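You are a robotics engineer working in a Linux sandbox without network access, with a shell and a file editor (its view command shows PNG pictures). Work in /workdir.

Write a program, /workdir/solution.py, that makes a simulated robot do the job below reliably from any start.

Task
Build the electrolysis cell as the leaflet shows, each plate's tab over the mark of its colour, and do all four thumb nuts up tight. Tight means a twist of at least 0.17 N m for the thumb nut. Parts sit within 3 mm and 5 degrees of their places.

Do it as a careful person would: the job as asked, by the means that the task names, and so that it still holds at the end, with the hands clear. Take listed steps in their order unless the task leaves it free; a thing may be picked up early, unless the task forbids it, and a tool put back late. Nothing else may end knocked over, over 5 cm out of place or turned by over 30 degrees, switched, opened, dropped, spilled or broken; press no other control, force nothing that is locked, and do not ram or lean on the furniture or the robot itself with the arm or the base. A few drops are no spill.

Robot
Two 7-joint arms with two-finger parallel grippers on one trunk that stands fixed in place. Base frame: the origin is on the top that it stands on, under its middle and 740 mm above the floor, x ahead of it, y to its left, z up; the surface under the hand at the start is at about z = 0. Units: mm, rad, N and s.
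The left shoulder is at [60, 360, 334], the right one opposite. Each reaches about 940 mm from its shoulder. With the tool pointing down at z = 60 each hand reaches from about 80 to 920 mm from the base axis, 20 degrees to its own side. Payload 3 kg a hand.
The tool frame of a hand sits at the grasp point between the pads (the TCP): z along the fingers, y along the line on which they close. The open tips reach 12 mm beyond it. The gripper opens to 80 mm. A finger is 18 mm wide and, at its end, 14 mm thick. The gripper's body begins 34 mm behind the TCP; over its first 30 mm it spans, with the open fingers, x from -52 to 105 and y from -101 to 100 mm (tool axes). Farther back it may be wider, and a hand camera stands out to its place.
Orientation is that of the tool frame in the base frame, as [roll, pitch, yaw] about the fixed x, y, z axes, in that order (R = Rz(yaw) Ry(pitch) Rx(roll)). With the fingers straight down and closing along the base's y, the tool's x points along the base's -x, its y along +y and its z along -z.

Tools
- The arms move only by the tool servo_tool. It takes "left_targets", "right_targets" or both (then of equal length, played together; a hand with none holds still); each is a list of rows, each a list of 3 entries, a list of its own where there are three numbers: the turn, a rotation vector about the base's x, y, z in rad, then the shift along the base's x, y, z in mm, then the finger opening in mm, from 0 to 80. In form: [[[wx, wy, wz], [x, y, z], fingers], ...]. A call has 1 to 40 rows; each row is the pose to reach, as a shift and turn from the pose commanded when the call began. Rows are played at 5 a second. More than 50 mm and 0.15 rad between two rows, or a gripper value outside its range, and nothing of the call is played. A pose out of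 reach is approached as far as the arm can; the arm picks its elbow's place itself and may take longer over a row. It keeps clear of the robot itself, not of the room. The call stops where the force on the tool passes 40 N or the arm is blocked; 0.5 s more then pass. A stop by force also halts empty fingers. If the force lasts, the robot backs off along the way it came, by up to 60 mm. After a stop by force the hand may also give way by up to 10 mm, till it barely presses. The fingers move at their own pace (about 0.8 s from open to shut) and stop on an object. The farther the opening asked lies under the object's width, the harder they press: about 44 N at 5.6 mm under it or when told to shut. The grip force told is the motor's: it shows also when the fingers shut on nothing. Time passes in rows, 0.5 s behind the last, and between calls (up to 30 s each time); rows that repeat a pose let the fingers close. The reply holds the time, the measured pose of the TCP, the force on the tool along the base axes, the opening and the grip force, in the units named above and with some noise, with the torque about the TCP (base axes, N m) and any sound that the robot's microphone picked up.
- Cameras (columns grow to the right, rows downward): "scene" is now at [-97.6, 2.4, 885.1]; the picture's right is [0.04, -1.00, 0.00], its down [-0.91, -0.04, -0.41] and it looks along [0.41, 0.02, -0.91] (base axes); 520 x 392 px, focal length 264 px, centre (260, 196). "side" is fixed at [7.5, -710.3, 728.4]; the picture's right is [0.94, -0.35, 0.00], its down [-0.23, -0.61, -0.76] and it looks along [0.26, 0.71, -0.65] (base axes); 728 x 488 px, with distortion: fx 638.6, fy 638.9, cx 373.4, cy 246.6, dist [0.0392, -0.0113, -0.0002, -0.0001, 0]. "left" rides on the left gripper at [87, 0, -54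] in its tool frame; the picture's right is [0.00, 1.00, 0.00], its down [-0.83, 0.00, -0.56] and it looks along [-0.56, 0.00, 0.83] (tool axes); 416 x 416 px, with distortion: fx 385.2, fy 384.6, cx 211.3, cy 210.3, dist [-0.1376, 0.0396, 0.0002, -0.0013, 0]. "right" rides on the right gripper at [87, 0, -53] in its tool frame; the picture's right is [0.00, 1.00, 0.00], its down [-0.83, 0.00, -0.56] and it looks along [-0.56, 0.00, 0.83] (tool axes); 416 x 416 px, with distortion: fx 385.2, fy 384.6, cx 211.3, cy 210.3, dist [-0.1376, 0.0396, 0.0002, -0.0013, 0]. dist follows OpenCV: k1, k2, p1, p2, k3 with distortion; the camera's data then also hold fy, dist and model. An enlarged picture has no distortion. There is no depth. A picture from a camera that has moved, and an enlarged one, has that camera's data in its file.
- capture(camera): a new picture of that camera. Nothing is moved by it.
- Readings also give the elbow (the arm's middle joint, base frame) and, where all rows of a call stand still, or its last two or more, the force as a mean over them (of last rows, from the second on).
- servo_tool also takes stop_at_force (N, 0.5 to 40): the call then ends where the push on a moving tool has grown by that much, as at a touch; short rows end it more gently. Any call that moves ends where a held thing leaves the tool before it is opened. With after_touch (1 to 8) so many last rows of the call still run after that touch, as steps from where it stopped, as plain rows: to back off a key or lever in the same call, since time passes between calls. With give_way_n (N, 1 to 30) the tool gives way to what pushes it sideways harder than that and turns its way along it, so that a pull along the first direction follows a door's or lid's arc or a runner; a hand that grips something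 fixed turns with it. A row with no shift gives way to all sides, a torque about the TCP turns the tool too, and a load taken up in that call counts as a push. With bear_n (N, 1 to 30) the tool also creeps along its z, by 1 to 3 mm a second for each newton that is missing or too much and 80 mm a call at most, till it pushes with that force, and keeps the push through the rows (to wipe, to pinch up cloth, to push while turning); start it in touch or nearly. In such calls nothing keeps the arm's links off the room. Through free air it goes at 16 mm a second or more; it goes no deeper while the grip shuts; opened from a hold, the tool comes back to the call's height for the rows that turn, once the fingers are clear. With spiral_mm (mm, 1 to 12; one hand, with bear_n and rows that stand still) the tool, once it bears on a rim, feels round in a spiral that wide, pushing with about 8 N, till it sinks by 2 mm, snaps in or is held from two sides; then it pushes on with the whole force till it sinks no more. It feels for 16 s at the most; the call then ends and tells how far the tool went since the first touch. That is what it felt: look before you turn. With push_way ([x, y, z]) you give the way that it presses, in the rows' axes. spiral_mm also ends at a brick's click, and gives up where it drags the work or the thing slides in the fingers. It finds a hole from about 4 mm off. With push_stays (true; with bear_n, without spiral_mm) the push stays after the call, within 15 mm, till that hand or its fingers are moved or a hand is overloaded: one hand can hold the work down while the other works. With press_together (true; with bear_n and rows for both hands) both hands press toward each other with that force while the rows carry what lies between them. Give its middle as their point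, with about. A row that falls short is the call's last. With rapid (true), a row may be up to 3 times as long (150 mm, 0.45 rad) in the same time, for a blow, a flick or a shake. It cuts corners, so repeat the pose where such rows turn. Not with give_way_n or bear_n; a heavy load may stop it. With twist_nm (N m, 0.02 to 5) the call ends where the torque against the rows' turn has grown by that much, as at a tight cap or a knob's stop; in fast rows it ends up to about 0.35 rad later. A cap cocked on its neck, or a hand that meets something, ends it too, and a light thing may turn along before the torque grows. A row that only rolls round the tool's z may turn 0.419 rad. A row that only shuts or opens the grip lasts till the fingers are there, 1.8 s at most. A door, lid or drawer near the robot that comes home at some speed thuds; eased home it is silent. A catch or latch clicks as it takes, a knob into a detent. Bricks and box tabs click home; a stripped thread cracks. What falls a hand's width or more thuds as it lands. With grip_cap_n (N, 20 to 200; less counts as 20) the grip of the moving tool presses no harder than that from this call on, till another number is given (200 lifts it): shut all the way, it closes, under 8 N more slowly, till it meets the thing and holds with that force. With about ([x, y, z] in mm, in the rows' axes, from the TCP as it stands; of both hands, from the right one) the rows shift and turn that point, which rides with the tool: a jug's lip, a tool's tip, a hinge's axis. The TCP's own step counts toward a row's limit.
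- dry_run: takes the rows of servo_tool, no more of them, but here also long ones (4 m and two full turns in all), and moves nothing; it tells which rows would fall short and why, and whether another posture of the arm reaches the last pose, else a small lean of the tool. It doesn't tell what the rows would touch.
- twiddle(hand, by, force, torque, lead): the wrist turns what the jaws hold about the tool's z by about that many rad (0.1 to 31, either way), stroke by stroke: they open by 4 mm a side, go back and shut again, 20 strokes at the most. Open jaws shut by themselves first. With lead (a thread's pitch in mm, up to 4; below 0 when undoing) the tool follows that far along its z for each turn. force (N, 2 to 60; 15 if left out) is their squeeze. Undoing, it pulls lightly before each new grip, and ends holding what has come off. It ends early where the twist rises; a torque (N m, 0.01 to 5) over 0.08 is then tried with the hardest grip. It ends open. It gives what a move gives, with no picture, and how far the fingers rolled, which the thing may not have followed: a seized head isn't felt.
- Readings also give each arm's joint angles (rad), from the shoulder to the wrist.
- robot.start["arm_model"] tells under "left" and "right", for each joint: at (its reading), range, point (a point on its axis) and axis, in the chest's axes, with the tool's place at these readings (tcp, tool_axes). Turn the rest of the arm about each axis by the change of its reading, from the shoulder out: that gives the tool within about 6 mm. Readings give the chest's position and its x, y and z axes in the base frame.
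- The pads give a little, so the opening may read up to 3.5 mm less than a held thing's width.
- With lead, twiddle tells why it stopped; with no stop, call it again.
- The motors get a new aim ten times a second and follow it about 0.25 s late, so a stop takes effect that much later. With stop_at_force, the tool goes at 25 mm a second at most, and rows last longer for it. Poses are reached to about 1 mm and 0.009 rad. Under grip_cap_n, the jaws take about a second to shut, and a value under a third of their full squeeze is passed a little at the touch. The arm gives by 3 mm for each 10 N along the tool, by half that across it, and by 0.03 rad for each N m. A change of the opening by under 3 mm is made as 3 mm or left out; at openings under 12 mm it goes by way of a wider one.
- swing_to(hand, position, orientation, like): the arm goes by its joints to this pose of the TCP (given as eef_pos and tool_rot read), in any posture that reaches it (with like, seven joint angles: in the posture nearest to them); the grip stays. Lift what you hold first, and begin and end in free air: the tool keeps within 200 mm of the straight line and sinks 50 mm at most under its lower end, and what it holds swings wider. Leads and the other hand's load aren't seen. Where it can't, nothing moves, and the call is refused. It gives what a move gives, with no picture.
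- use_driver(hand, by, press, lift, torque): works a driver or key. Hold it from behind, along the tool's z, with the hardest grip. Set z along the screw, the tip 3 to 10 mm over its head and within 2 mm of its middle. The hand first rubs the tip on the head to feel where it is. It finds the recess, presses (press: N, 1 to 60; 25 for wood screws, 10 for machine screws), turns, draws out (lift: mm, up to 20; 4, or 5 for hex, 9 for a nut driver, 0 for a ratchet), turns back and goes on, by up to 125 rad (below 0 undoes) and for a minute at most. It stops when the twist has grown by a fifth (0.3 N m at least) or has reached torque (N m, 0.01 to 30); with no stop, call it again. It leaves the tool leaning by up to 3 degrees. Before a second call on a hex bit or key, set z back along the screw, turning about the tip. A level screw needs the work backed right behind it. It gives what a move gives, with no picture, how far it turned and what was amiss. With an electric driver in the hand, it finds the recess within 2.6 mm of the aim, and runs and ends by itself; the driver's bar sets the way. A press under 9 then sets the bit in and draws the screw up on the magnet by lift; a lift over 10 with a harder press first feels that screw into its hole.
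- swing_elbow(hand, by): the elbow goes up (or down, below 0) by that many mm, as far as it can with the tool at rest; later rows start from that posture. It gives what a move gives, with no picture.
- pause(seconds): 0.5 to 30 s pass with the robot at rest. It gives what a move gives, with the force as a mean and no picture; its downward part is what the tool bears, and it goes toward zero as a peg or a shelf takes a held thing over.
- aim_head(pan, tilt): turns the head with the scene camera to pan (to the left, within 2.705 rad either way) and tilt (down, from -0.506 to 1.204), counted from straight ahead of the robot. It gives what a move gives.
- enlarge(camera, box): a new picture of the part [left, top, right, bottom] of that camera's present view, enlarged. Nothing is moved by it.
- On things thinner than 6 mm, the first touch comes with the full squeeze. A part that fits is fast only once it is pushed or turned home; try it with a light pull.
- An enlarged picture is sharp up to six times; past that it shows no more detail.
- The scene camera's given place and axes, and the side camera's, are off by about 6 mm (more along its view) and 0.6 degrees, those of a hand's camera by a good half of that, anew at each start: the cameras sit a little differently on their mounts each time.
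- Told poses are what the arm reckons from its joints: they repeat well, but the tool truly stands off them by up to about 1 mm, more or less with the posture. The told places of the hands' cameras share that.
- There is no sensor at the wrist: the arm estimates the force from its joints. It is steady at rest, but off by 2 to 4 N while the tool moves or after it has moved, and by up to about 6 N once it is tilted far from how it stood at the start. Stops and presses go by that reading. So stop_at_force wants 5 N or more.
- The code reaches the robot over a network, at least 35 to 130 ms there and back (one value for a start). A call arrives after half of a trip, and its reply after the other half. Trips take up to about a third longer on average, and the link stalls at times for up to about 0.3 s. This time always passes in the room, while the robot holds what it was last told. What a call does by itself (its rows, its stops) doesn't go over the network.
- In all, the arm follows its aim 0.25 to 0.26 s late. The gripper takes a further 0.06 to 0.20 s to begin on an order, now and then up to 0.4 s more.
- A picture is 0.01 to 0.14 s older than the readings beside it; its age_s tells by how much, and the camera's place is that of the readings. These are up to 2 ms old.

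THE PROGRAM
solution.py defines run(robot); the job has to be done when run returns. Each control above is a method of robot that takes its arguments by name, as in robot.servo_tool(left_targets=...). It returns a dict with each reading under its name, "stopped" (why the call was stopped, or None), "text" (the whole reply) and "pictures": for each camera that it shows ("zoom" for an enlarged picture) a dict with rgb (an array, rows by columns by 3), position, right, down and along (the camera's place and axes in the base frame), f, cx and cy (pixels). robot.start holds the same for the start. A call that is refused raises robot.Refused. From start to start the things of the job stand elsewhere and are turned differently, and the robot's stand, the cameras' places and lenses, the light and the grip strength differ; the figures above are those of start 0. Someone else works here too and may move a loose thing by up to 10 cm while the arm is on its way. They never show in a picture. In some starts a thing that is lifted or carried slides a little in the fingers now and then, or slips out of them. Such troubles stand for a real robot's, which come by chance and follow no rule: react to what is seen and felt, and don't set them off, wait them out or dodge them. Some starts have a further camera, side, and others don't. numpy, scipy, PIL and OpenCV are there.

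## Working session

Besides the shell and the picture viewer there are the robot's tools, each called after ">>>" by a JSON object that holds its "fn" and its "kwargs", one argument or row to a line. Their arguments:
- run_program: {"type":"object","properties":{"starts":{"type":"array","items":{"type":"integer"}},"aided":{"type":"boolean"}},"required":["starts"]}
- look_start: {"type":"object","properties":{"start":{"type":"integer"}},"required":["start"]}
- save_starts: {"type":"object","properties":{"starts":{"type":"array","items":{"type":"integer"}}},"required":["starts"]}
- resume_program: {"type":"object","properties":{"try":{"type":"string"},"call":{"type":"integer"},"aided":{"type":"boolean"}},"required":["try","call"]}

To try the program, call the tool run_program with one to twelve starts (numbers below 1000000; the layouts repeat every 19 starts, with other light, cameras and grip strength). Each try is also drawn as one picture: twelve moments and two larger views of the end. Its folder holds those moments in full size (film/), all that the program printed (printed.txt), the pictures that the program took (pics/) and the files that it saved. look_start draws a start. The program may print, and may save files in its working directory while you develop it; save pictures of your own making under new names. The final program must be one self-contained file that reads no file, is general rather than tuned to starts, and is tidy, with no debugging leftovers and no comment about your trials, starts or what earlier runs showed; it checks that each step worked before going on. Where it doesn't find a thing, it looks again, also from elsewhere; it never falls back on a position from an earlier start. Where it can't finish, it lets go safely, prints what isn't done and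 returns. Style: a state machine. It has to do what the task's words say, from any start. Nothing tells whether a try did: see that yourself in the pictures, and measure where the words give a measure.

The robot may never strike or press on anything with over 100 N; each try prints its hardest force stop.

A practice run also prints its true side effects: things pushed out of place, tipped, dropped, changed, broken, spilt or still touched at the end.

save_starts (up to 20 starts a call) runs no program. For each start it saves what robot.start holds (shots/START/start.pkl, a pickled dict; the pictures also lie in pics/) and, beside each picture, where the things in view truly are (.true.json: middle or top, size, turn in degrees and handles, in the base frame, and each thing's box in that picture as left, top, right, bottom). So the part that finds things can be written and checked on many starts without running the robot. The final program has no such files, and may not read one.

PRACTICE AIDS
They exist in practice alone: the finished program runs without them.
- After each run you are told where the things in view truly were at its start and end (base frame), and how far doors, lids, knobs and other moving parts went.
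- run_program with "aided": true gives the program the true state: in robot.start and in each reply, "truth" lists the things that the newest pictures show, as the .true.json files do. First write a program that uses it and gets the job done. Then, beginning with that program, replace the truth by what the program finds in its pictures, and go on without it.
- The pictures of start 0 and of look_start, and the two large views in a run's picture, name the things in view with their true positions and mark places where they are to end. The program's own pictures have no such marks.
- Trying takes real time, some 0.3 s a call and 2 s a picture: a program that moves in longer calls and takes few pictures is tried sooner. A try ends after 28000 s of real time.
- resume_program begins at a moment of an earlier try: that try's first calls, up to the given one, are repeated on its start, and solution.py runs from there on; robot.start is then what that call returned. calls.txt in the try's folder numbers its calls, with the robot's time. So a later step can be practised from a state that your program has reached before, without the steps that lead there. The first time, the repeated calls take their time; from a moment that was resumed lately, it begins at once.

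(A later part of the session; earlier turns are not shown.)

```bash
cd /workdir/dev; ls -la; cat m0_head.py m1_body.py
```

```text
total 400
drwxr-xr-x 2 agent agent   4096 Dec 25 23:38 .
drwxr-xr-x 8 agent agent   4096 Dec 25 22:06 ..
-rw-r--r-- 1 agent agent    578 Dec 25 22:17 an3.py
-rw-r--r-- 1 agent agent   2199 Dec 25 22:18 an4.py
-rw-r--r-- 1 agent agent   2270 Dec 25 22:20 an5.py
-rw-r--r-- 1 agent agent   2988 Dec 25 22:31 an6.py
-rw-r--r-- 1 agent agent    673 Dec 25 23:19 an7.py
-rw-r--r-- 1 agent agent   1397 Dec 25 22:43 dbg.py
-rw-r--r-- 1 agent agent   1739 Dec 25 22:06 e1.py
-rw-r--r-- 1 agent agent   1898 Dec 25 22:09 e2.py
-rw-r--r-- 1 agent agent   2679 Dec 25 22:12 e3.py
-rw-r--r-- 1 agent agent   2356 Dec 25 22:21 e4.py
-rw-r--r-- 1 agent agent   2812 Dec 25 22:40 e5.py
-rw-r--r-- 1 agent agent   3014 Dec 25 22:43 e6.py
-rw-r--r-- 1 agent agent   3054 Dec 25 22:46 e7.py
-rw-r--r-- 1 agent agent    956 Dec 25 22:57 e8.py
-rw-r--r-- 1 agent agent   6125 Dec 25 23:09 e9.py
-rw-r--r-- 1 agent agent   2128 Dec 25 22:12 kin0.py
-rw-r--r-- 1 agent agent   1275 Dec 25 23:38 lib.py
-rw-r--r-- 1 agent agent    135 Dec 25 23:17 load.py
-rw-r--r-- 1 agent agent   1868 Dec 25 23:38 m0_head.py
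-rw-r--r-- 1 agent agent  13555 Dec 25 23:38 m1_body.py
-rw-r--r-- 1 agent agent   2892 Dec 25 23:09 m2_arms.py
-rw-r--r-- 1 agent agent  10982 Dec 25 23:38 m3_shapes.py
-rw-r--r-- 1 agent agent  15174 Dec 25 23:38 m4_sight.py
-rw-r--r-- 1 agent agent   9401 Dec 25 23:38 m5_plan.py
-rw-r--r-- 1 agent agent    796 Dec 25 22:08 mont.py
-rw-r--r-- 1 agent agent   6887 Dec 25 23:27 mounts.pkl
-rw-r--r-- 1 agent agent    638 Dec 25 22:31 par3.pkl
-rw-r--r-- 1 agent agent    959 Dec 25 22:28 t1.py
-rw-r--r-- 1 agent agent    993 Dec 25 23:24 t2.py
-rw-r--r-- 1 agent agent 146306 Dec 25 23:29 t3.pkl
-rw-r--r-- 1 agent agent   2129 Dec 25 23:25 t3.py
-rw-r--r-- 1 agent agent    882 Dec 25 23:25 t4.py
-rw-r--r-- 1 agent agent   2021 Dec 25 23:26 t5.py
-rw-r--r-- 1 agent agent  48217 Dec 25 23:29 t6.pkl
-rw-r--r-- 1 agent agent   1356 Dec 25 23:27 t6.py
-rw-r--r-- 1 agent agent   2205 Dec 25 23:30 t7.py
-rw-r--r-- 1 agent agent   1412 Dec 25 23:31 t8.py
-rw-r--r-- 1 agent agent   2521 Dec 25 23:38 t9.py
-rw-r--r-- 1 agent agent   3782 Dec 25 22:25 v0.py
-rw-r--r-- 1 agent agent   2236 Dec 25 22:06 xlib.py
"""Builds the electrolysis cell: five sheets, the top block, two clamp bars and four thumb nuts.

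The head camera finds things roughly. The hand cameras, calibrated on the cell's coloured marks,
fit edge models of the parts before each grip, in the grip, and after each part is put on.
Lengths are in mm, angles in rad; a pose is a 4 x 4 matrix in the base frame.
"""
import itertools
import math
from dataclasses import dataclass, replace

import cv2
import numpy as np
from scipy.spatial.transform import Rotation

HANDS = ("left", "right")
OTHER = {"left": "right", "right": "left"}


class Trouble(Exception):
    """A step did not work out; the state machine decides what to try next."""


# ---------------------------------------------------------------- poses

def pose(shift=(0, 0, 0), turn=(0, 0, 0)):
    """The pose with this position and rotation vector."""
    T = np.eye(4)
    T[:3, :3] = Rotation.from_rotvec(np.array(turn, float)).as_matrix()
    T[:3, 3] = shift
    return T


def flat(x, y, z, yaw):
    return pose((x, y, z), (0, 0, yaw))


def moved(T, shift):
    """T shifted along the base axes."""
    return pose(shift) @ T


def inverse(T):
    return np.linalg.inv(T)


def carry(T, points):
    return np.asarray(points, float) @ T[:3, :3].T + T[:3, 3]


def turn_of(R):
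    return Rotation.from_matrix(R[:3, :3]).as_rotvec()


def yaw_of(T):
    return math.atan2(T[1, 0], T[0, 0])


def tilt_of(T):
    return math.acos(min(1.0, abs(T[2, 2])))


def apart(A, B):
    """The distance and the angle between two poses."""
    return np.linalg.norm(A[:3, 3] - B[:3, 3]), np.linalg.norm(turn_of(A @ inverse(B)))


def between(A, B, share):
    T = pose(turn=share * turn_of(B @ inverse(A))) @ A
    T[:3, 3] = A[:3, 3] + share * (B[:3, 3] - A[:3, 3])
    return T


DOWN = pose(turn=(math.pi, 0, 0))
HALF_TURN = pose(turn=(0, 0, math.pi))


# ---------------------------------------------------------------- the arms
# The right arm is modelled; the left one is its mirror image.

LINKS = ((0, 333, 0), (0, 0, -1), (0, 316, 1), (82.5, 0, 1), (-82.5, 384, -1), (0, 0, 1), (88, 0, 1))
FOOT = np.array([60.0, -360.0, 1.0])
TOOL_LENGTH = 207.0
JOINT_SIGN = np.array([1, 1, 1, -1, 1, -1, 1.0])
JOINT_ZERO = np.array([0, 0, 0, 0, 0, math.pi, math.pi])
JOINT_LOW = np.array([-2.86, -1.725, -2.86, 0.11, -2.86, -0.57, -3.645])
JOINT_HIGH = np.array([2.86, 1.725, 2.86, 3.035, 2.86, 3.12, 2.075])
MIRROR = {"right": np.eye(4), "left": np.diag([1.0, -1, 1, 1])}
PARKED = np.array([0.3, -0.45, 0, 1.4, 0, 1.6, -0.8])

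# Spheres that cover an arm: link, centre in the link's frame, radius.
SPHERES = np.array(
    [(0, 0, 0, 40, 78), (0, 0, 0, 90, 72), (0, -85, 0, 50, 70),
     (1, 0, 0, -190, 60), (1, 0, 0, -130, 60), (1, 0, -35, -70, 60), (1, 0, -30, 0, 60), (1, 0, -70, 0, 60),
     (2, 0, 0, 30, 60), (2, 0, 0, 70, 60), (2, 0, -70, 35, 60), (2, 0, -120, 0, 60), (2, 0, -170, 0, 60),
     (3, 0, 0, -100, 58), (3, 40, 30, -40, 56), (3, 82, 60, 0, 55), (3, 82, 20, 0, 55),
     (4, 0, 0, 20, 55), (4, 0, 0, 60, 55), (4, -45, 45, 30, 56), (4, -82, 100, 0, 58),
     (5, 0, 0, -230, 58), (5, 0, 35, -180, 50), (5, 0, 75, -130, 32), (5, 0, 82, -80, 34),
     (5, 0, 50, 0, 52), (5, 0, 70, 0, 50), (6, 0, 0, 0, 52), (6, 88, 32, 0, 48), (6, 88, -10, 0, 48),
     (7, 0, 0, -140, 47), (7, 0, -65, -122, 28), (7, 87, 0, -54, 22), (7, 55, 0, -75, 22), (7, -20, 0, -70, 32)]
    + [(7, 0, y, z, 33) for y in (-68, -34, 0, 34, 68) for z in (-66, -80)], float)
SPHERE_LINK = SPHERES[:, 0].astype(int)
RADII = SPHERES[:, 4]
UPPER, LOWER = SPHERE_LINK <= 2, SPHERE_LINK >= 5
MOVING = SPHERE_LINK >= 3
# The post that carries the head leans back from the origin.
POST = np.array([(-8, 0, 20, 48), (-5, 0, 60, 30)] + [(-25 - 0.17 * z, 0, z, 30) for z in range(100, 900, 40)], float)
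BODY_MARGIN = 31.0
FINGERTIPS = np.array([(x, y, 12.0) for x in (-48, 48) for y in (-56, 56)])


def link_step(i, angle):
    a, d, sin_twist = LINKS[i]
    cos_twist = 1 - abs(sin_twist)
    c, s = np.cos(angle), np.sin(angle)
    zero = np.zeros_like(c)
    rows = [[c, -s, zero, zero + a],
            [s * cos_twist, c * cos_twist, zero - sin_twist, zero - d * sin_twist],
            [s * sin_twist, c * sin_twist, zero + cos_twist, zero + d * cos_twist],
            [zero, zero, zero, zero + 1]]
    return np.moveaxis(np.array(rows), -1, 0)


def link_frames(q):
    """The right arm's eight frames, the last one at the TCP, for each row of joint angles."""
    q = np.atleast_2d(q) * JOINT_SIGN + JOINT_ZERO
    frames = [np.tile(pose(FOOT), (len(q), 1, 1))]
    for i in range(7):
        frames.append(frames[-1] @ link_step(i, q[:, i]))
    frames[7][:, :3, 3] += TOOL_LENGTH * frames[7][:, :3, 2]
    return np.stack(frames, 1)


def tool_poses(hand, q):
    return MIRROR[hand] @ link_frames(q)[:, 7] @ MIRROR[hand]


def sphere_centres(hand, q):
    frames = link_frames(q)[:, SPHERE_LINK]
    centres = np.einsum("nkij,kj->nki", frames[..., :3, :3], SPHERES[:, 1:4]) + frames[..., :3, 3]
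    return centres @ MIRROR[hand][:3, :3]


def postures(hand, T):
    """Joint angles that give the tool pose T, in closed form for a sweep of the last joint."""
    T = MIRROR[hand] @ T @ MIRROR[hand]
    q7 = np.linspace(JOINT_LOW[6], JOINT_HIGH[6], 150) + JOINT_ZERO[6]
    R6 = T[:3, :3] @ link_step(6, q7)[:, :3, :3].transpose(0, 2, 1)
    to_shoulder = FOOT + (0, 0, 333) - (T[:3, 3] - TOOL_LENGTH * T[:3, 2] - 88 * R6[:, :, 0])
    upper, fore = math.hypot(82.5, 316), math.hypot(82.5, 384)
    cos_elbow = (upper ** 2 + fore ** 2 - (to_shoulder ** 2).sum(1)) / (2 * upper * fore)
    q4 = np.arccos(np.clip(cos_elbow, -1, 1)) - math.pi - math.atan2(82.5, 316) - math.atan2(82.5, 384)
    vx = 82.5 - 82.5 * np.cos(q4) - 316 * np.sin(q4)
    vy = 82.5 * np.sin(q4) - 316 * np.cos(q4) - 384
    v6 = np.einsum("nij,ni->nj", R6, to_shoulder)
    good = np.flatnonzero((abs(cos_elbow) < 0.995) & (abs(v6[:, 2]) < abs(vx)))
    q5 = np.arcsin(v6[good, 2] / vx[good])
    q5 = np.concatenate([q5, math.pi - q5])
    q4, q7, R6, vx, vy, v6 = (a[np.tile(good, 2)] for a in (q4, q7, R6, vx, vy, v6))
    q6 = np.arctan2(vy, vx * np.cos(q5)) - np.arctan2(v6[:, 1], v6[:, 0])
    R3 = R6 @ (link_step(3, q4) @ link_step(4, q5) @ link_step(5, q6))[:, :3, :3].transpose(0, 2, 1)
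    q = np.concatenate([
        np.stack([np.arctan2(s * R3[:, 1, 2], s * R3[:, 0, 2]), s * np.arccos(np.clip(R3[:, 2, 2], -1, 1)),
                  np.arctan2(s * R3[:, 2, 1], -s * R3[:, 2, 0]), q4, q5, q6, q7], 1) for s in (1, -1)])
    middle = (JOINT_LOW + JOINT_HIGH) / 2
    q = ((q - JOINT_ZERO) * JOINT_SIGN - middle + math.pi) % math.tau - math.pi + middle
    return q[((q > JOINT_LOW) & (q < JOINT_HIGH)).all(1) & (abs(q[:, 2]) < 2.0)]


def follow(hand, q, goal):
    """The postures along a straight move from q to the pose goal, or None if it falls short."""
    start = link_frames(q)[0, 7]
    goal = MIRROR[hand] @ goal @ MIRROR[hand]
    distance, angle = apart(start, goal)
    steps = max(1, math.ceil(distance / 25), math.ceil(angle / 0.15))
    path, q = [], np.array(q, float)
    for step in range(1, steps + 1):
        aim = between(start, goal, step / steps)
        for _ in range(12):
            frames = link_frames(q)[0]
            tool = frames[7]
            error = np.r_[aim[:3, 3] - tool[:3, 3], 300 * turn_of(aim[:3, :3] @ tool[:3, :3].T)]
            if np.linalg.norm(error) < 0.5:
                break
            axes = frames[1:, :3, 2] * JOINT_SIGN[:, None]
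            J = np.c_[np.cross(axes, tool[:3, 3] - frames[1:, :3, 3]), 300 * axes].T
            for _ in range(2):
                change = J.T @ np.linalg.solve(J @ J.T + 25 * np.eye(6), error)
                J = J * ~(((q >= JOINT_HIGH) & (change > 0)) | ((q <= JOINT_LOW) & (change < 0)))
            q = np.clip(q + change, JOINT_LOW, JOINT_HIGH)
        else:
            return None
        path.append(q)


def gaps(centres, radii, others, other_radii):
    """The least gap between two sets of spheres, for each posture."""
    squares = ((centres ** 2).sum(-1)[..., None] + (others ** 2).sum(-1)[..., None, :]
               - 2 * centres @ np.swapaxes(others, -1, -2))
    return (np.sqrt(np.maximum(squares, 0)) - radii[:, None] - other_radii).min((1, 2))


def off_slab(points, T, half):
    """How far points lie outside a box with the pose T and these half sizes."""
    d = abs((points - T[:3, 3]) @ T[:3, :3]) - half
    return np.linalg.norm(np.maximum(d, 0), axis=-1) + np.minimum(d.max(-1), 0)


LEAFLET_DEPTH, LEAFLET_WIDTH, LEAFLET_HEIGHT = 193.0, 420.0, 265.0
TABLE_MIDDLE = np.array([330.0, 0, 0])


class Room:
    """What the arms have to keep clear of: each other, the post, the table, the leaflet, the cell."""

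    def __init__(self):
        self.leaflet = None
        self.cell = None

    def off_leaflet(self, points):
        """How far points lie from the leaflet's stand and from the wall behind it."""
        half = np.array([LEAFLET_DEPTH, LEAFLET_WIDTH, LEAFLET_HEIGHT]) / 2
        slope = self.leaflet[:3, :3] @ (-half[2], 0, half[0]) / math.hypot(half[0], half[2])
        stand = off_slab(points, self.leaflet @ pose(half * (1, 0, 1)), half)
        stand = np.maximum(stand, (points - self.leaflet[:3, 3]) @ slope - 3)
        return np.minimum(stand, self.leaflet[0, 3] + LEAFLET_DEPTH + 25 - points[..., 0])

    def clearance(self, hand, q, other=PARKED, travelling=False):
        """The room to spare for each posture; below 0 the posture is too close to something."""
        centres = sphere_centres(hand, q)
        moving, radii = centres[:, MOVING], RADII[MOVING]
        spare = [gaps(centres[:, LOWER], RADII[LOWER], centres[:, UPPER], RADII[UPPER]) - BODY_MARGIN,
                 gaps(moving, radii, sphere_centres(OTHER[hand], other)[0], RADII) - BODY_MARGIN,
                 gaps(moving, radii, POST[:, :3], POST[:, 3]) - BODY_MARGIN]
        arm = SPHERE_LINK[MOVING] < 7
        spare.append((moving[:, arm, 2] - radii[arm]).min(1) - 50)
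        if travelling:
            tools = tool_poses(hand, q)
            tips = FINGERTIPS @ tools[:, :3, :3].transpose(0, 2, 1) + tools[:, None, :3, 3]
            moving, radii = np.concatenate([moving, tips], 1), np.r_[radii, np.zeros(len(FINGERTIPS))]
            spare.append((moving[..., 2] - radii).min(1) - 55)
            if self.cell is not None:
                body = off_slab(moving, self.cell @ pose((0, 0, 45)), np.array([75, 55, 45])) - radii
                spare.append(body.min(1) - 12)
        if self.leaflet is not None:
            spare.append((self.off_leaflet(moving) - radii).min(1) - (25 if travelling else 12))
        return np.min(spare, 0)

    def posture(self, hand, T, near=None, travelling=False):
        """The best clear posture for the tool pose T and its cost, or (None, inf)."""
        q = postures(hand, T)
        q = q[abs(q[:, 4]) < 1.9]
        if len(q) == 0:
            return None, math.inf
        spare = self.clearance(hand, q, travelling=travelling)
        slack = np.minimum(q - JOINT_LOW, JOINT_HIGH - q)
        cost = (np.maximum(0, 1 - slack / (0.3, 0.3, 0.3, 0.12, 0.3, 0.3, 0.45)) ** 2).sum(1) * 2
        cost += 2.5 * np.maximum(0, 1 - spare / 25) + 0.25 * q[:, 2] ** 2 + 0.4 * q[:, 4] ** 2
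        if near is not None:
            cost += 0.12 * abs(q - near).sum(1)
        cost[spare < 0] = math.inf
        best = cost.argmin()
        return (q[best], cost[best]) if cost[best] < math.inf else (None, math.inf)

    def glide(self, hand, q, goal):
        """The posture after a straight move from q to the goal, or None if that is not clear."""
        path = follow(hand, q, goal)
        if path is None or self.clearance(hand, path).min() < min(0, self.clearance(hand, q)[0]) - 3:
            return None
        return path[-1]

    def above(self, hand, q, height):
        """The posture higher up from which the tool can glide to where it is at q, or None."""
        tool = tool_poses(hand, q)[0]
        inward = (TABLE_MIDDLE - tool[:3, 3]) * (1, 1, 0)
        inward /= np.linalg.norm(inward) + 1e-6
        for up, aside in ((1, 0), (1, 0.5), (0.6, 0), (0.6, 0.6), (0.3, 0.3)):
            high = self.glide(hand, q, moved(tool, height * (aside * inward + (0, 0, up))))
            if high is not None:
                return high
        return None

    def roll_range(self, hand, q):
        """How far the tool can roll back and forth about its z by the last joint alone."""
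        reaches = []
        for way in (-1, 1):
            angles = np.arange(1, 30) * 0.2
            sweep = q + np.outer(angles * way * MIRROR[hand][1, 1], np.eye(7)[6])
            clear = (self.clearance(hand, sweep) > 0) & (sweep[:, 6] > JOINT_LOW[6] + 0.4) & (sweep[:, 6] < JOINT_HIGH[6] - 0.4)
            reaches.append(0.2 * np.argmin(clear))
        return reaches

    def leg_clear(self, hand, a, b, other):
        """Whether the joints can go straight from a to b, no closer to anything than at the ends."""
        q = np.linspace(a, b, 3 + int(abs(b - a).max() / 0.06))
        tools = tool_poses(hand, q)[:, :3, 3]
        chord = np.linspace(tools[0], tools[-1], 30)
        if np.linalg.norm(tools[:, None] - chord, axis=2).min(1).max() > 160:
            return False
        if tools[:, 2].min() < min(tools[0, 2], tools[-1, 2]) - 35:
            return False
        spare = self.clearance(hand, q, other, travelling=True)
        return spare.min() >= min(0, spare[0], spare[-1]) - 1.5

    def route(self, hand, start, goal, other, barred=()):
        """The postures to swing through from start to goal: the shortest chain of clear legs."""
        def usable_leg(a, b):
            refused = any(abs(a - first).max() < 0.1 and abs(b - last).max() < 0.1 for first, last in barred)
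            return not refused and self.leg_clear(hand, a, b, other)

        if usable_leg(start, goal):
            return [goal]
        stops = [start, goal]
        for end in (start, goal):
            tool = tool_poses(hand, end)[0]
            outward = tool[:3, 3] - MIRROR[hand][:3, :3] @ FOOT
            outward *= (1, 1, 0) / np.linalg.norm(outward[:2])
            for out, up in ((0, 90), (90, 70), (-70, 130)):
                path = follow(hand, end, moved(tool, out * outward + (0, 0, up)))
                if path is not None:
                    stops.append(path[-1])
        for q1, q7 in itertools.product((-1.2, -0.5, 0.1, 0.6, 1.0), (start[6], goal[6])):
            stops.append(np.array([q1, -0.15, 0, 2.2, 0, 1.1, q7]))
        stops = np.array(stops)
        usable = self.clearance(hand, stops, other, travelling=True) > 5
        usable[:2] = True
        stops = stops[usable]
        length = abs(stops[:, None] - stops).max(2) + 0.2 * abs(stops[:, None] - stops).sum(2) + 0.8
        frontier, seen = [(0.0, [0])], set()
        while frontier:
            frontier.sort(key=lambda entry: entry[0] + length[entry[1][-1], 1] * (entry[1][-1] != 1))
            so_far, chain = frontier.pop(0)
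            last = chain[-1]
            if last in seen or (len(chain) > 1 and not usable_leg(stops[chain[-2]], stops[last])):
                continue
            if last == 1:
                return list(stops[chain[1:]])
            seen.add(last)
            frontier += [(so_far + length[last, n], chain + [n]) for n in range(len(stops)) if n not in seen]
        raise Trouble(f"the {hand} arm has no clear way")
```

```bash
cd /workdir/dev; cat m2_arms.py m3_shapes.py
```

```text
class Arms:
    """The robot's controls, in terms of poses."""

    def __init__(self, robot, room):
        self.robot, self.room, self.reading = robot, room, robot.start
        self.opening = {hand: 80.0 for hand in HANDS}
        self.aim = {hand: self.tool(hand) for hand in HANDS}

    def call(self, control, **arguments):
        try:
            reply = getattr(self.robot, control)(**arguments)
        except self.robot.Refused as refusal:
            raise Trouble(f"{control} was refused: {refusal}") from refusal
        if "left_eef_pos" in reply:
            self.reading = reply
        return reply

    def tool(self, hand):
        T = pose(self.reading[f"{hand}_eef_pos"])
        T[:3, :3] = Rotation.from_euler("xyz", self.reading[f"{hand}_tool_rot"]).as_matrix()
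        return T

    def joints(self, hand):
        return np.array(self.reading[f"{hand}_joint angles"], float)

    def width(self, hand):
        return self.reading[f"{hand}_gripper_width"]

    def play(self, hand, rows, goal=None, **options):
        """Plays rows that lead to the goal, and keeps track of the pose that the arm is told to hold."""
        reply = self.call("servo_tool", **{f"{hand}_targets": rows}, **options)
        tool = self.tool(hand)
        arrived = goal is not None and reply["stopped"] is None and apart(tool, goal)[0] < 2.5
        self.aim[hand] = between(goal, tool, 0.3) if arrived else tool
        return reply

    def rows(self, hand, goal, step=45.0):
        """The rows of a straight move from the present pose."""
        tool = self.aim[hand]
        shift, turn = goal[:3, 3] - tool[:3, 3], turn_of(goal @ inverse(tool))
        count = min(38, max(1, math.ceil(np.linalg.norm(shift) / step), math.ceil(np.linalg.norm(turn) / 0.14)))
        return [[(turn * n / count).tolist(), (shift * n / count).tolist(), self.opening[hand]]
                for n in range(1, count + 1)]

    def still(self, hand, count):
        return [[[0, 0, 0], [0, 0, 0], self.opening[hand]]] * count

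    def slide(self, hand, goal, step=45.0, **options):
        """Moves straight toward the goal; tells whether something stopped the move."""
        return self.play(hand, self.rows(hand, goal, step), goal, **options)["stopped"] is not None

    def fingers(self, hand, opening, **options):
        self.opening[hand] = float(np.clip(opening, 0, 80))
        return self.play(hand, self.still(hand, 1), self.aim[hand], **options)

    def swing(self, hand, q):
        T = tool_poses(hand, q)[0]
        self.call("swing_to", hand=hand, position=T[:3, 3].tolist(), like=q.tolist(),
                  orientation=Rotation.from_matrix(T[:3, :3]).as_euler("xyz").tolist())
        self.aim[hand] = self.tool(hand)

    def travel(self, hand, q):
        for stop in self.room.route(hand, self.joints(hand), q, self.joints(OTHER[hand])):
            self.swing(hand, stop)


# ---------------------------------------------------------------- what the things look like

PLAIN, RED, YELLOW, BLUE, DARK, TINT = range(6)


@dataclass
class Box:
    pose: np.ndarray
    half: np.ndarray

    def at(self, T):
        return Box(T @ self.pose, self.half)

    def grown(self, margin):
        return Box(self.pose, self.half + margin)

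    def corners(self):
        return carry(self.pose, np.array(list(itertools.product((-1, 1), repeat=3))) * self.half)

    def wires(self):
        """Points along the twelve edges."""
        lines = []
        for axis, a, b in itertools.product(range(3), (-1, 1), (-1, 1)):
            steps = np.linspace(-1, 1, 2 + int(self.half[axis] / 1.5))
            lines.append(np.roll(np.c_[steps, a + 0 * steps, b + 0 * steps], axis, 1))
        return carry(self.pose, np.concatenate(lines) * self.half)


def box(x, y, z):
    """The box over these three ranges."""
    ranges = np.array([x, y, z], float)
    return Box(pose(ranges.mean(1)), abs(ranges[:, 1] - ranges[:, 0]) / 2)


def crossings(starts, ways, solid):
    """Where lines enter and leave a box, in units of their ways."""
    starts = (starts - solid.pose[:3, 3]) @ solid.pose[:3, :3]
    ways = ways @ solid.pose[:3, :3] + 1e-9
    a, b = (-solid.half - starts) / ways, (solid.half - starts) / ways
    return np.minimum(a, b).max(-1), np.maximum(a, b).min(-1)


def hidden(eye, points, boxes):
    """Which points lie behind one of the boxes."""
    behind = np.zeros(len(points), bool)
    for solid in boxes:
        enter, leave = crossings(eye, points - eye, solid)
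        behind |= (enter < leave) & (enter < 1) & (leave > 0)
    return behind


class Shape:
    """A thing's edges, colours and bulk in its own frame."""

    def __init__(self, name, turns=2):
        self.name, self.turns = name, turns
        self.boxes, self.covers = [], []    # its bulk, and what of it hides its own edges
        self.rims = np.zeros((0, 7))    # x, y, lowest z, highest z, outward x, outward y, colour
        self.posts = np.zeros((0, 8))   # a point on a cylinder's axis, the axis, radius, colour
        self.spots = np.zeros((0, 4))   # a point and its colour; a negative one is absent there

    def rim(self, xy, outward, z, colour):
        count = len(xy)
        rows = np.c_[xy, np.tile(z, (count, 1)), np.broadcast_to(outward, (count, 2)), np.full(count, colour)]
        self.rims = np.r_[self.rims, rows]

    def spot(self, xs, ys, z, colour):
        self.spots = np.r_[self.spots, [(x, y, z, colour) for x in xs for y in ys]]

    def slab(self, x, y, z, colour=PLAIN, spacing=4.5, solid=True):
        corners = np.array([(x[0], y[0]), (x[1], y[0]), (x[1], y[1]), (x[0], y[1])], float)
        for a, b in zip(corners, np.roll(corners, -1, 0)):
            length = np.linalg.norm(b - a)
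            along = (b - a) / length
            steps = np.linspace(2, length - 2, max(1, round(length / spacing)))
            self.rim(a + steps[:, None] * along, (along[1], -along[0]), z, colour)
        if solid:
            self.boxes.append(box(x, y, z))

    def circle(self, x, y, radius, z, colour=PLAIN, count=12, hole=True):
        angles = np.arange(count) * math.tau / count
        ring = np.c_[np.cos(angles), np.sin(angles)]
        self.rim((x, y) + radius * ring, -ring if hole else ring, z, colour)

    def ring_of_spots(self, radius, z, colour, count=8):
        for angle in np.arange(count) * math.tau / count:
            self.spot([radius * math.cos(angle)], [radius * math.sin(angle)], z, colour)

    def post(self, a, b, radius, count, colour=PLAIN):
        axis = np.subtract(b, a) / math.dist(a, b)
        self.posts = np.r_[self.posts, [(*p, *axis, radius, colour) for p in np.linspace(a, b, count)]]

    def bulk(self, T):
        return [solid.at(T) for solid in self.boxes]

    def edges(self, eye):
        """The edges that show from the eye: points, tangents, outward ways, colours and weights."""
        rims, posts = self.rims, self.posts
        near, far = (rims[:, 3], rims[:, 2]) if eye[2] > 0 else (rims[:, 2], rims[:, 3])
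        sight = eye - np.c_[rims[:, :2], near]
        facing = (sight[:, :2] * rims[:, 4:6]).sum(1)
        crease = facing * abs(near - far) > 0.007 * (sight ** 2).sum(1)
        outward = np.c_[rims[:, 4:6], 0 * near]
        tangent = np.cross((0, 0, 1), outward)
        side = np.cross(posts[:, 3:6], eye - posts[:, :3])
        side /= np.linalg.norm(side, axis=1, keepdims=True)
        groups = [(np.c_[rims[:, :2], np.where(facing > 0, far, near)], tangent, outward, rims[:, 6], 1 + 0 * near),
                  (np.c_[rims[:, :2], near][crease], tangent[crease], outward[crease],
                   np.full(crease.sum(), PLAIN), np.full(crease.sum(), 0.4))]
        groups += [(posts[:, :3] + s * posts[:, 6:7] * side, posts[:, 3:6], s * side, posts[:, 7], np.ones(len(posts)))
                   for s in (-1, 1)]
        columns = [np.concatenate(column) for column in zip(*groups)]
        shown = ~hidden(eye, columns[0], self.covers)
        return [column[shown] for column in columns]


PIN_X, ROD_X, ROD_Y = 37.0, 26.0, 40.0
PLATE_TOP, STACK_FOOT, PIN_TOP, ROD_TOP = 12.0, 30.0, 60.0, 80.0
RODS = [(ROD_X, ROD_Y), (-ROD_X, -ROD_Y), (ROD_X, -ROD_Y), (-ROD_X, ROD_Y)]
SLOTS = [(-95, -65), (0, -75), (95, -75), (-95, 75), (0, 75)]


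def sheet_shape(name, thickness, colour=PLAIN, tab=None):
    shape, z = Shape(name, 1 if tab else 2), (-thickness / 2, thickness / 2)
    shape.slab((-46, 46), (-28, 28), z, colour)
    for x in (-PIN_X, PIN_X):
        shape.circle(x, 0, 3.6, (z[1], z[1]), count=8)
    if colour != PLAIN:
        shape.spot((-40, -27, 27, 40), (-22, -10, 10, 22), z[1], colour)
        shape.spot((-13, 0, 13), (-23.5, 23.5), z[1], colour)
    if tab:
        shape.slab((46, 70), (-8, 8), z, tab, spacing=3)
        shape.spot((50, 54, 58, 62, 66), (-4, 0, 4), z[1], tab)
        shape.spot((38, 50, 58, 66, 77), (-15, 15), z[1], -tab)
        shape.spot((-20, 0, 20, 40, 77), (0,), z[1], -tab)
    return shape


def gasket_shape():
    shape = sheet_shape("gasket", 3, RED)
    shape.circle(0, 0, 19, (-1.5, 1.5), RED, count=28)
    shape.ring_of_spots(12, 1.5, -RED)
    shape.spot((-54, 54), (-20, 0, 20), 1.5, -RED)
    shape.spot((-30, 0, 30), (-35, 35), 1.5, -RED)
    return shape


def membrane_shape():
    shape = sheet_shape("membrane frame", 4)
    shape.circle(0, 0, 19, (1.2, 1.2), YELLOW, count=28, hole=False)
    for radius, colour in ((7, YELLOW), (15, YELLOW), (24, -YELLOW)):
        shape.ring_of_spots(radius, 2, colour)
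    return shape


def block_shape():
    shape = Shape("top block")
    shape.slab((-46, 46), (-28, 28), (-9, 9))
    for s in (-1, 1):
        shape.circle(s * PIN_X, 0, 3.6, (9, 9), count=8)
        shape.post((s * 52, s * 17, 0), (s * 59, s * 17, 0), 3.0, 4)
        shape.boxes.append(box((s * 46, s * 61), (s * 13, s * 21), (-4, 4)))
    shape.spot((-40, -20, 0, 20, 40), (-21, 0, 21), 9, TINT)
    shape.spot((-40, -20, 0, 20, 40), (-37, 37), 0, -TINT)
    shape.spot((-55, 55), (-17, 0, 17), 0, -TINT)
    return shape


def bar_shape():
    shape = Shape("clamp bar")
    shape.slab((-50, 50), (-8, 8), (-4, 4), BLUE, spacing=3.5)
    for x in (-ROD_Y, ROD_Y):
        shape.circle(x, 0, 3.6, (4, 4), count=8)
    shape.spot((-46, -32, -20, -7, 7, 20, 32, 46), (-4.5, 4.5), 4, BLUE)
    shape.spot((-42, -21, 0, 21, 42), (-17, 17), 0, -BLUE)
    shape.spot((-59, 59), (-3, 3), 0, -BLUE)
    return shape


def nut_shape():
    """A knurled wheel on a collar."""
    shape = Shape("thumb nut", turns=0)
    shape.circle(0, 0, 11.9, (-2.5, 7.5), YELLOW, count=32, hole=False)
    shape.circle(0, 0, 6.5, (-7.5, -7.5), YELLOW, count=12, hole=False)
    shape.circle(0, 0, 3.2, (7.5, 7.5), count=12)
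    shape.post((0, 0, -1), (0, 0, 6), 12.1, 3, YELLOW)
    shape.post((0, 0, -6), (0, 0, -4), 6.5, 2, YELLOW)
    shape.ring_of_spots(7.5, 5, YELLOW)
    shape.ring_of_spots(19, 2, -YELLOW)
    for yaw in np.arange(4) * math.pi / 4:
        shape.boxes += [box((-r, r), (-0.41 * r, 0.41 * r), z).at(flat(0, 0, 0, yaw))
                        for r, z in ((11, (-2.5, 7.5)), (6, (-7.5, -2.5)))]
    shape.covers = [solid.grown(-0.4) for solid in shape.boxes[::2]]
    return shape


def cell_shape():
    shape = Shape("cell base", turns=1)
    shape.slab((-79.3, 79.3), (-59.3, 59.3), (0, PLATE_TOP), spacing=12)
    for x, colour in (((53.15, 76.85), BLUE), ((-76.85, -53.15), RED)):
        shape.slab(x, (-12.85, 36.85), (12.2, 12.2), colour, spacing=2.5, solid=False)
        shape.spot(np.linspace(*x, 5)[1:-1], (-8, 0, 8, 16), 12.2, colour)
        shape.spot(np.linspace(*x, 5)[1:-1], (-21, 45), 12.2, -colour)
    shape.covers = [box((-46, 46), (-28, 28), (PLATE_TOP, STACK_FOOT))]
    shape.boxes += shape.covers
    for s in (-1, 1):
        shape.boxes.append(box((s * 46, s * 61), (s * 13, s * 21), (17, 25)))
        shape.boxes.append(box((s * PIN_X - 2.5, s * PIN_X + 2.5), (-2.5, 2.5), (STACK_FOOT, PIN_TOP)))
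    for x, y in RODS:
        shape.post((x, y, 20), (x, y, 77), 2.9, 10)
        shape.boxes.append(box((x - 2.7, x + 2.7), (y - 2.7, y + 2.7), (PLATE_TOP, ROD_TOP)))
    return shape


def tray_shape(name, half_x, half_y):
    shape = Shape(name, turns=1)
    shape.slab((-half_x, half_x), (-half_y, half_y), (0, 4), spacing=8)
    for inset, colour in ((8, TINT), (-10, -TINT)):
        x, y = half_x - inset, half_y - inset
        shape.spot(np.linspace(-x, x, 7), (-y, y), 4, colour)
        shape.spot((-x, x), np.linspace(-y, y, 7), 4, colour)
    return shape


def sheet_tray_shape():
    shape = tray_shape("sheet tray", 135, 135)
    for (x, y), side in itertools.product(SLOTS, (-27.5, 27.5)):
        shape.slab((x - 20, x + 20), (y + side - 3, y + side + 3), (4, 18), spacing=8)
    return shape


def bar_tray_shape():
    shape = tray_shape("bar tray", 80, 110)
    for x in (-52, -8):
        shape.slab((x - 3, x + 3), (-60, 60), (4, 14), spacing=8)
    shape.boxes += [box((53.5, 58.5), (y - 2.5, y + 2.5), (4, 16)) for y in (-75, -25, 25, 75)]
    return shape


def leaflet_shape():
    """The leaning board: its frame lies on the middle of its foot, with x toward the wall."""
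    shape = Shape("leaflet", turns=1)
    side, slope = LEAFLET_WIDTH / 2, math.atan2(LEAFLET_HEIGHT, LEAFLET_DEPTH)
    shape.post((0, 5 - side, 2), (0, side - 5, 2), 0, 30)
    for y in (-side, side):
        shape.post((4, y, 7), (LEAFLET_DEPTH - 4, y, LEAFLET_HEIGHT - 3), 0, 20)
    board = box((0, math.hypot(LEAFLET_DEPTH, LEAFLET_HEIGHT)), (-side, side), (-2, 2))
    shape.boxes = [board.at(pose(turn=(0, -slope, 0)))]
    return shape


GASKET, MEMBRANE, BLOCK, BAR, NUT = gasket_shape(), membrane_shape(), block_shape(), bar_shape(), nut_shape()
ANODE, CATHODE = sheet_shape("anode plate", 3, DARK, RED), sheet_shape("cathode plate", 3, tab=BLUE)
CELL, SHEET_TRAY, BAR_TRAY, LEAFLET = cell_shape(), sheet_tray_shape(), bar_tray_shape(), leaflet_shape()
```

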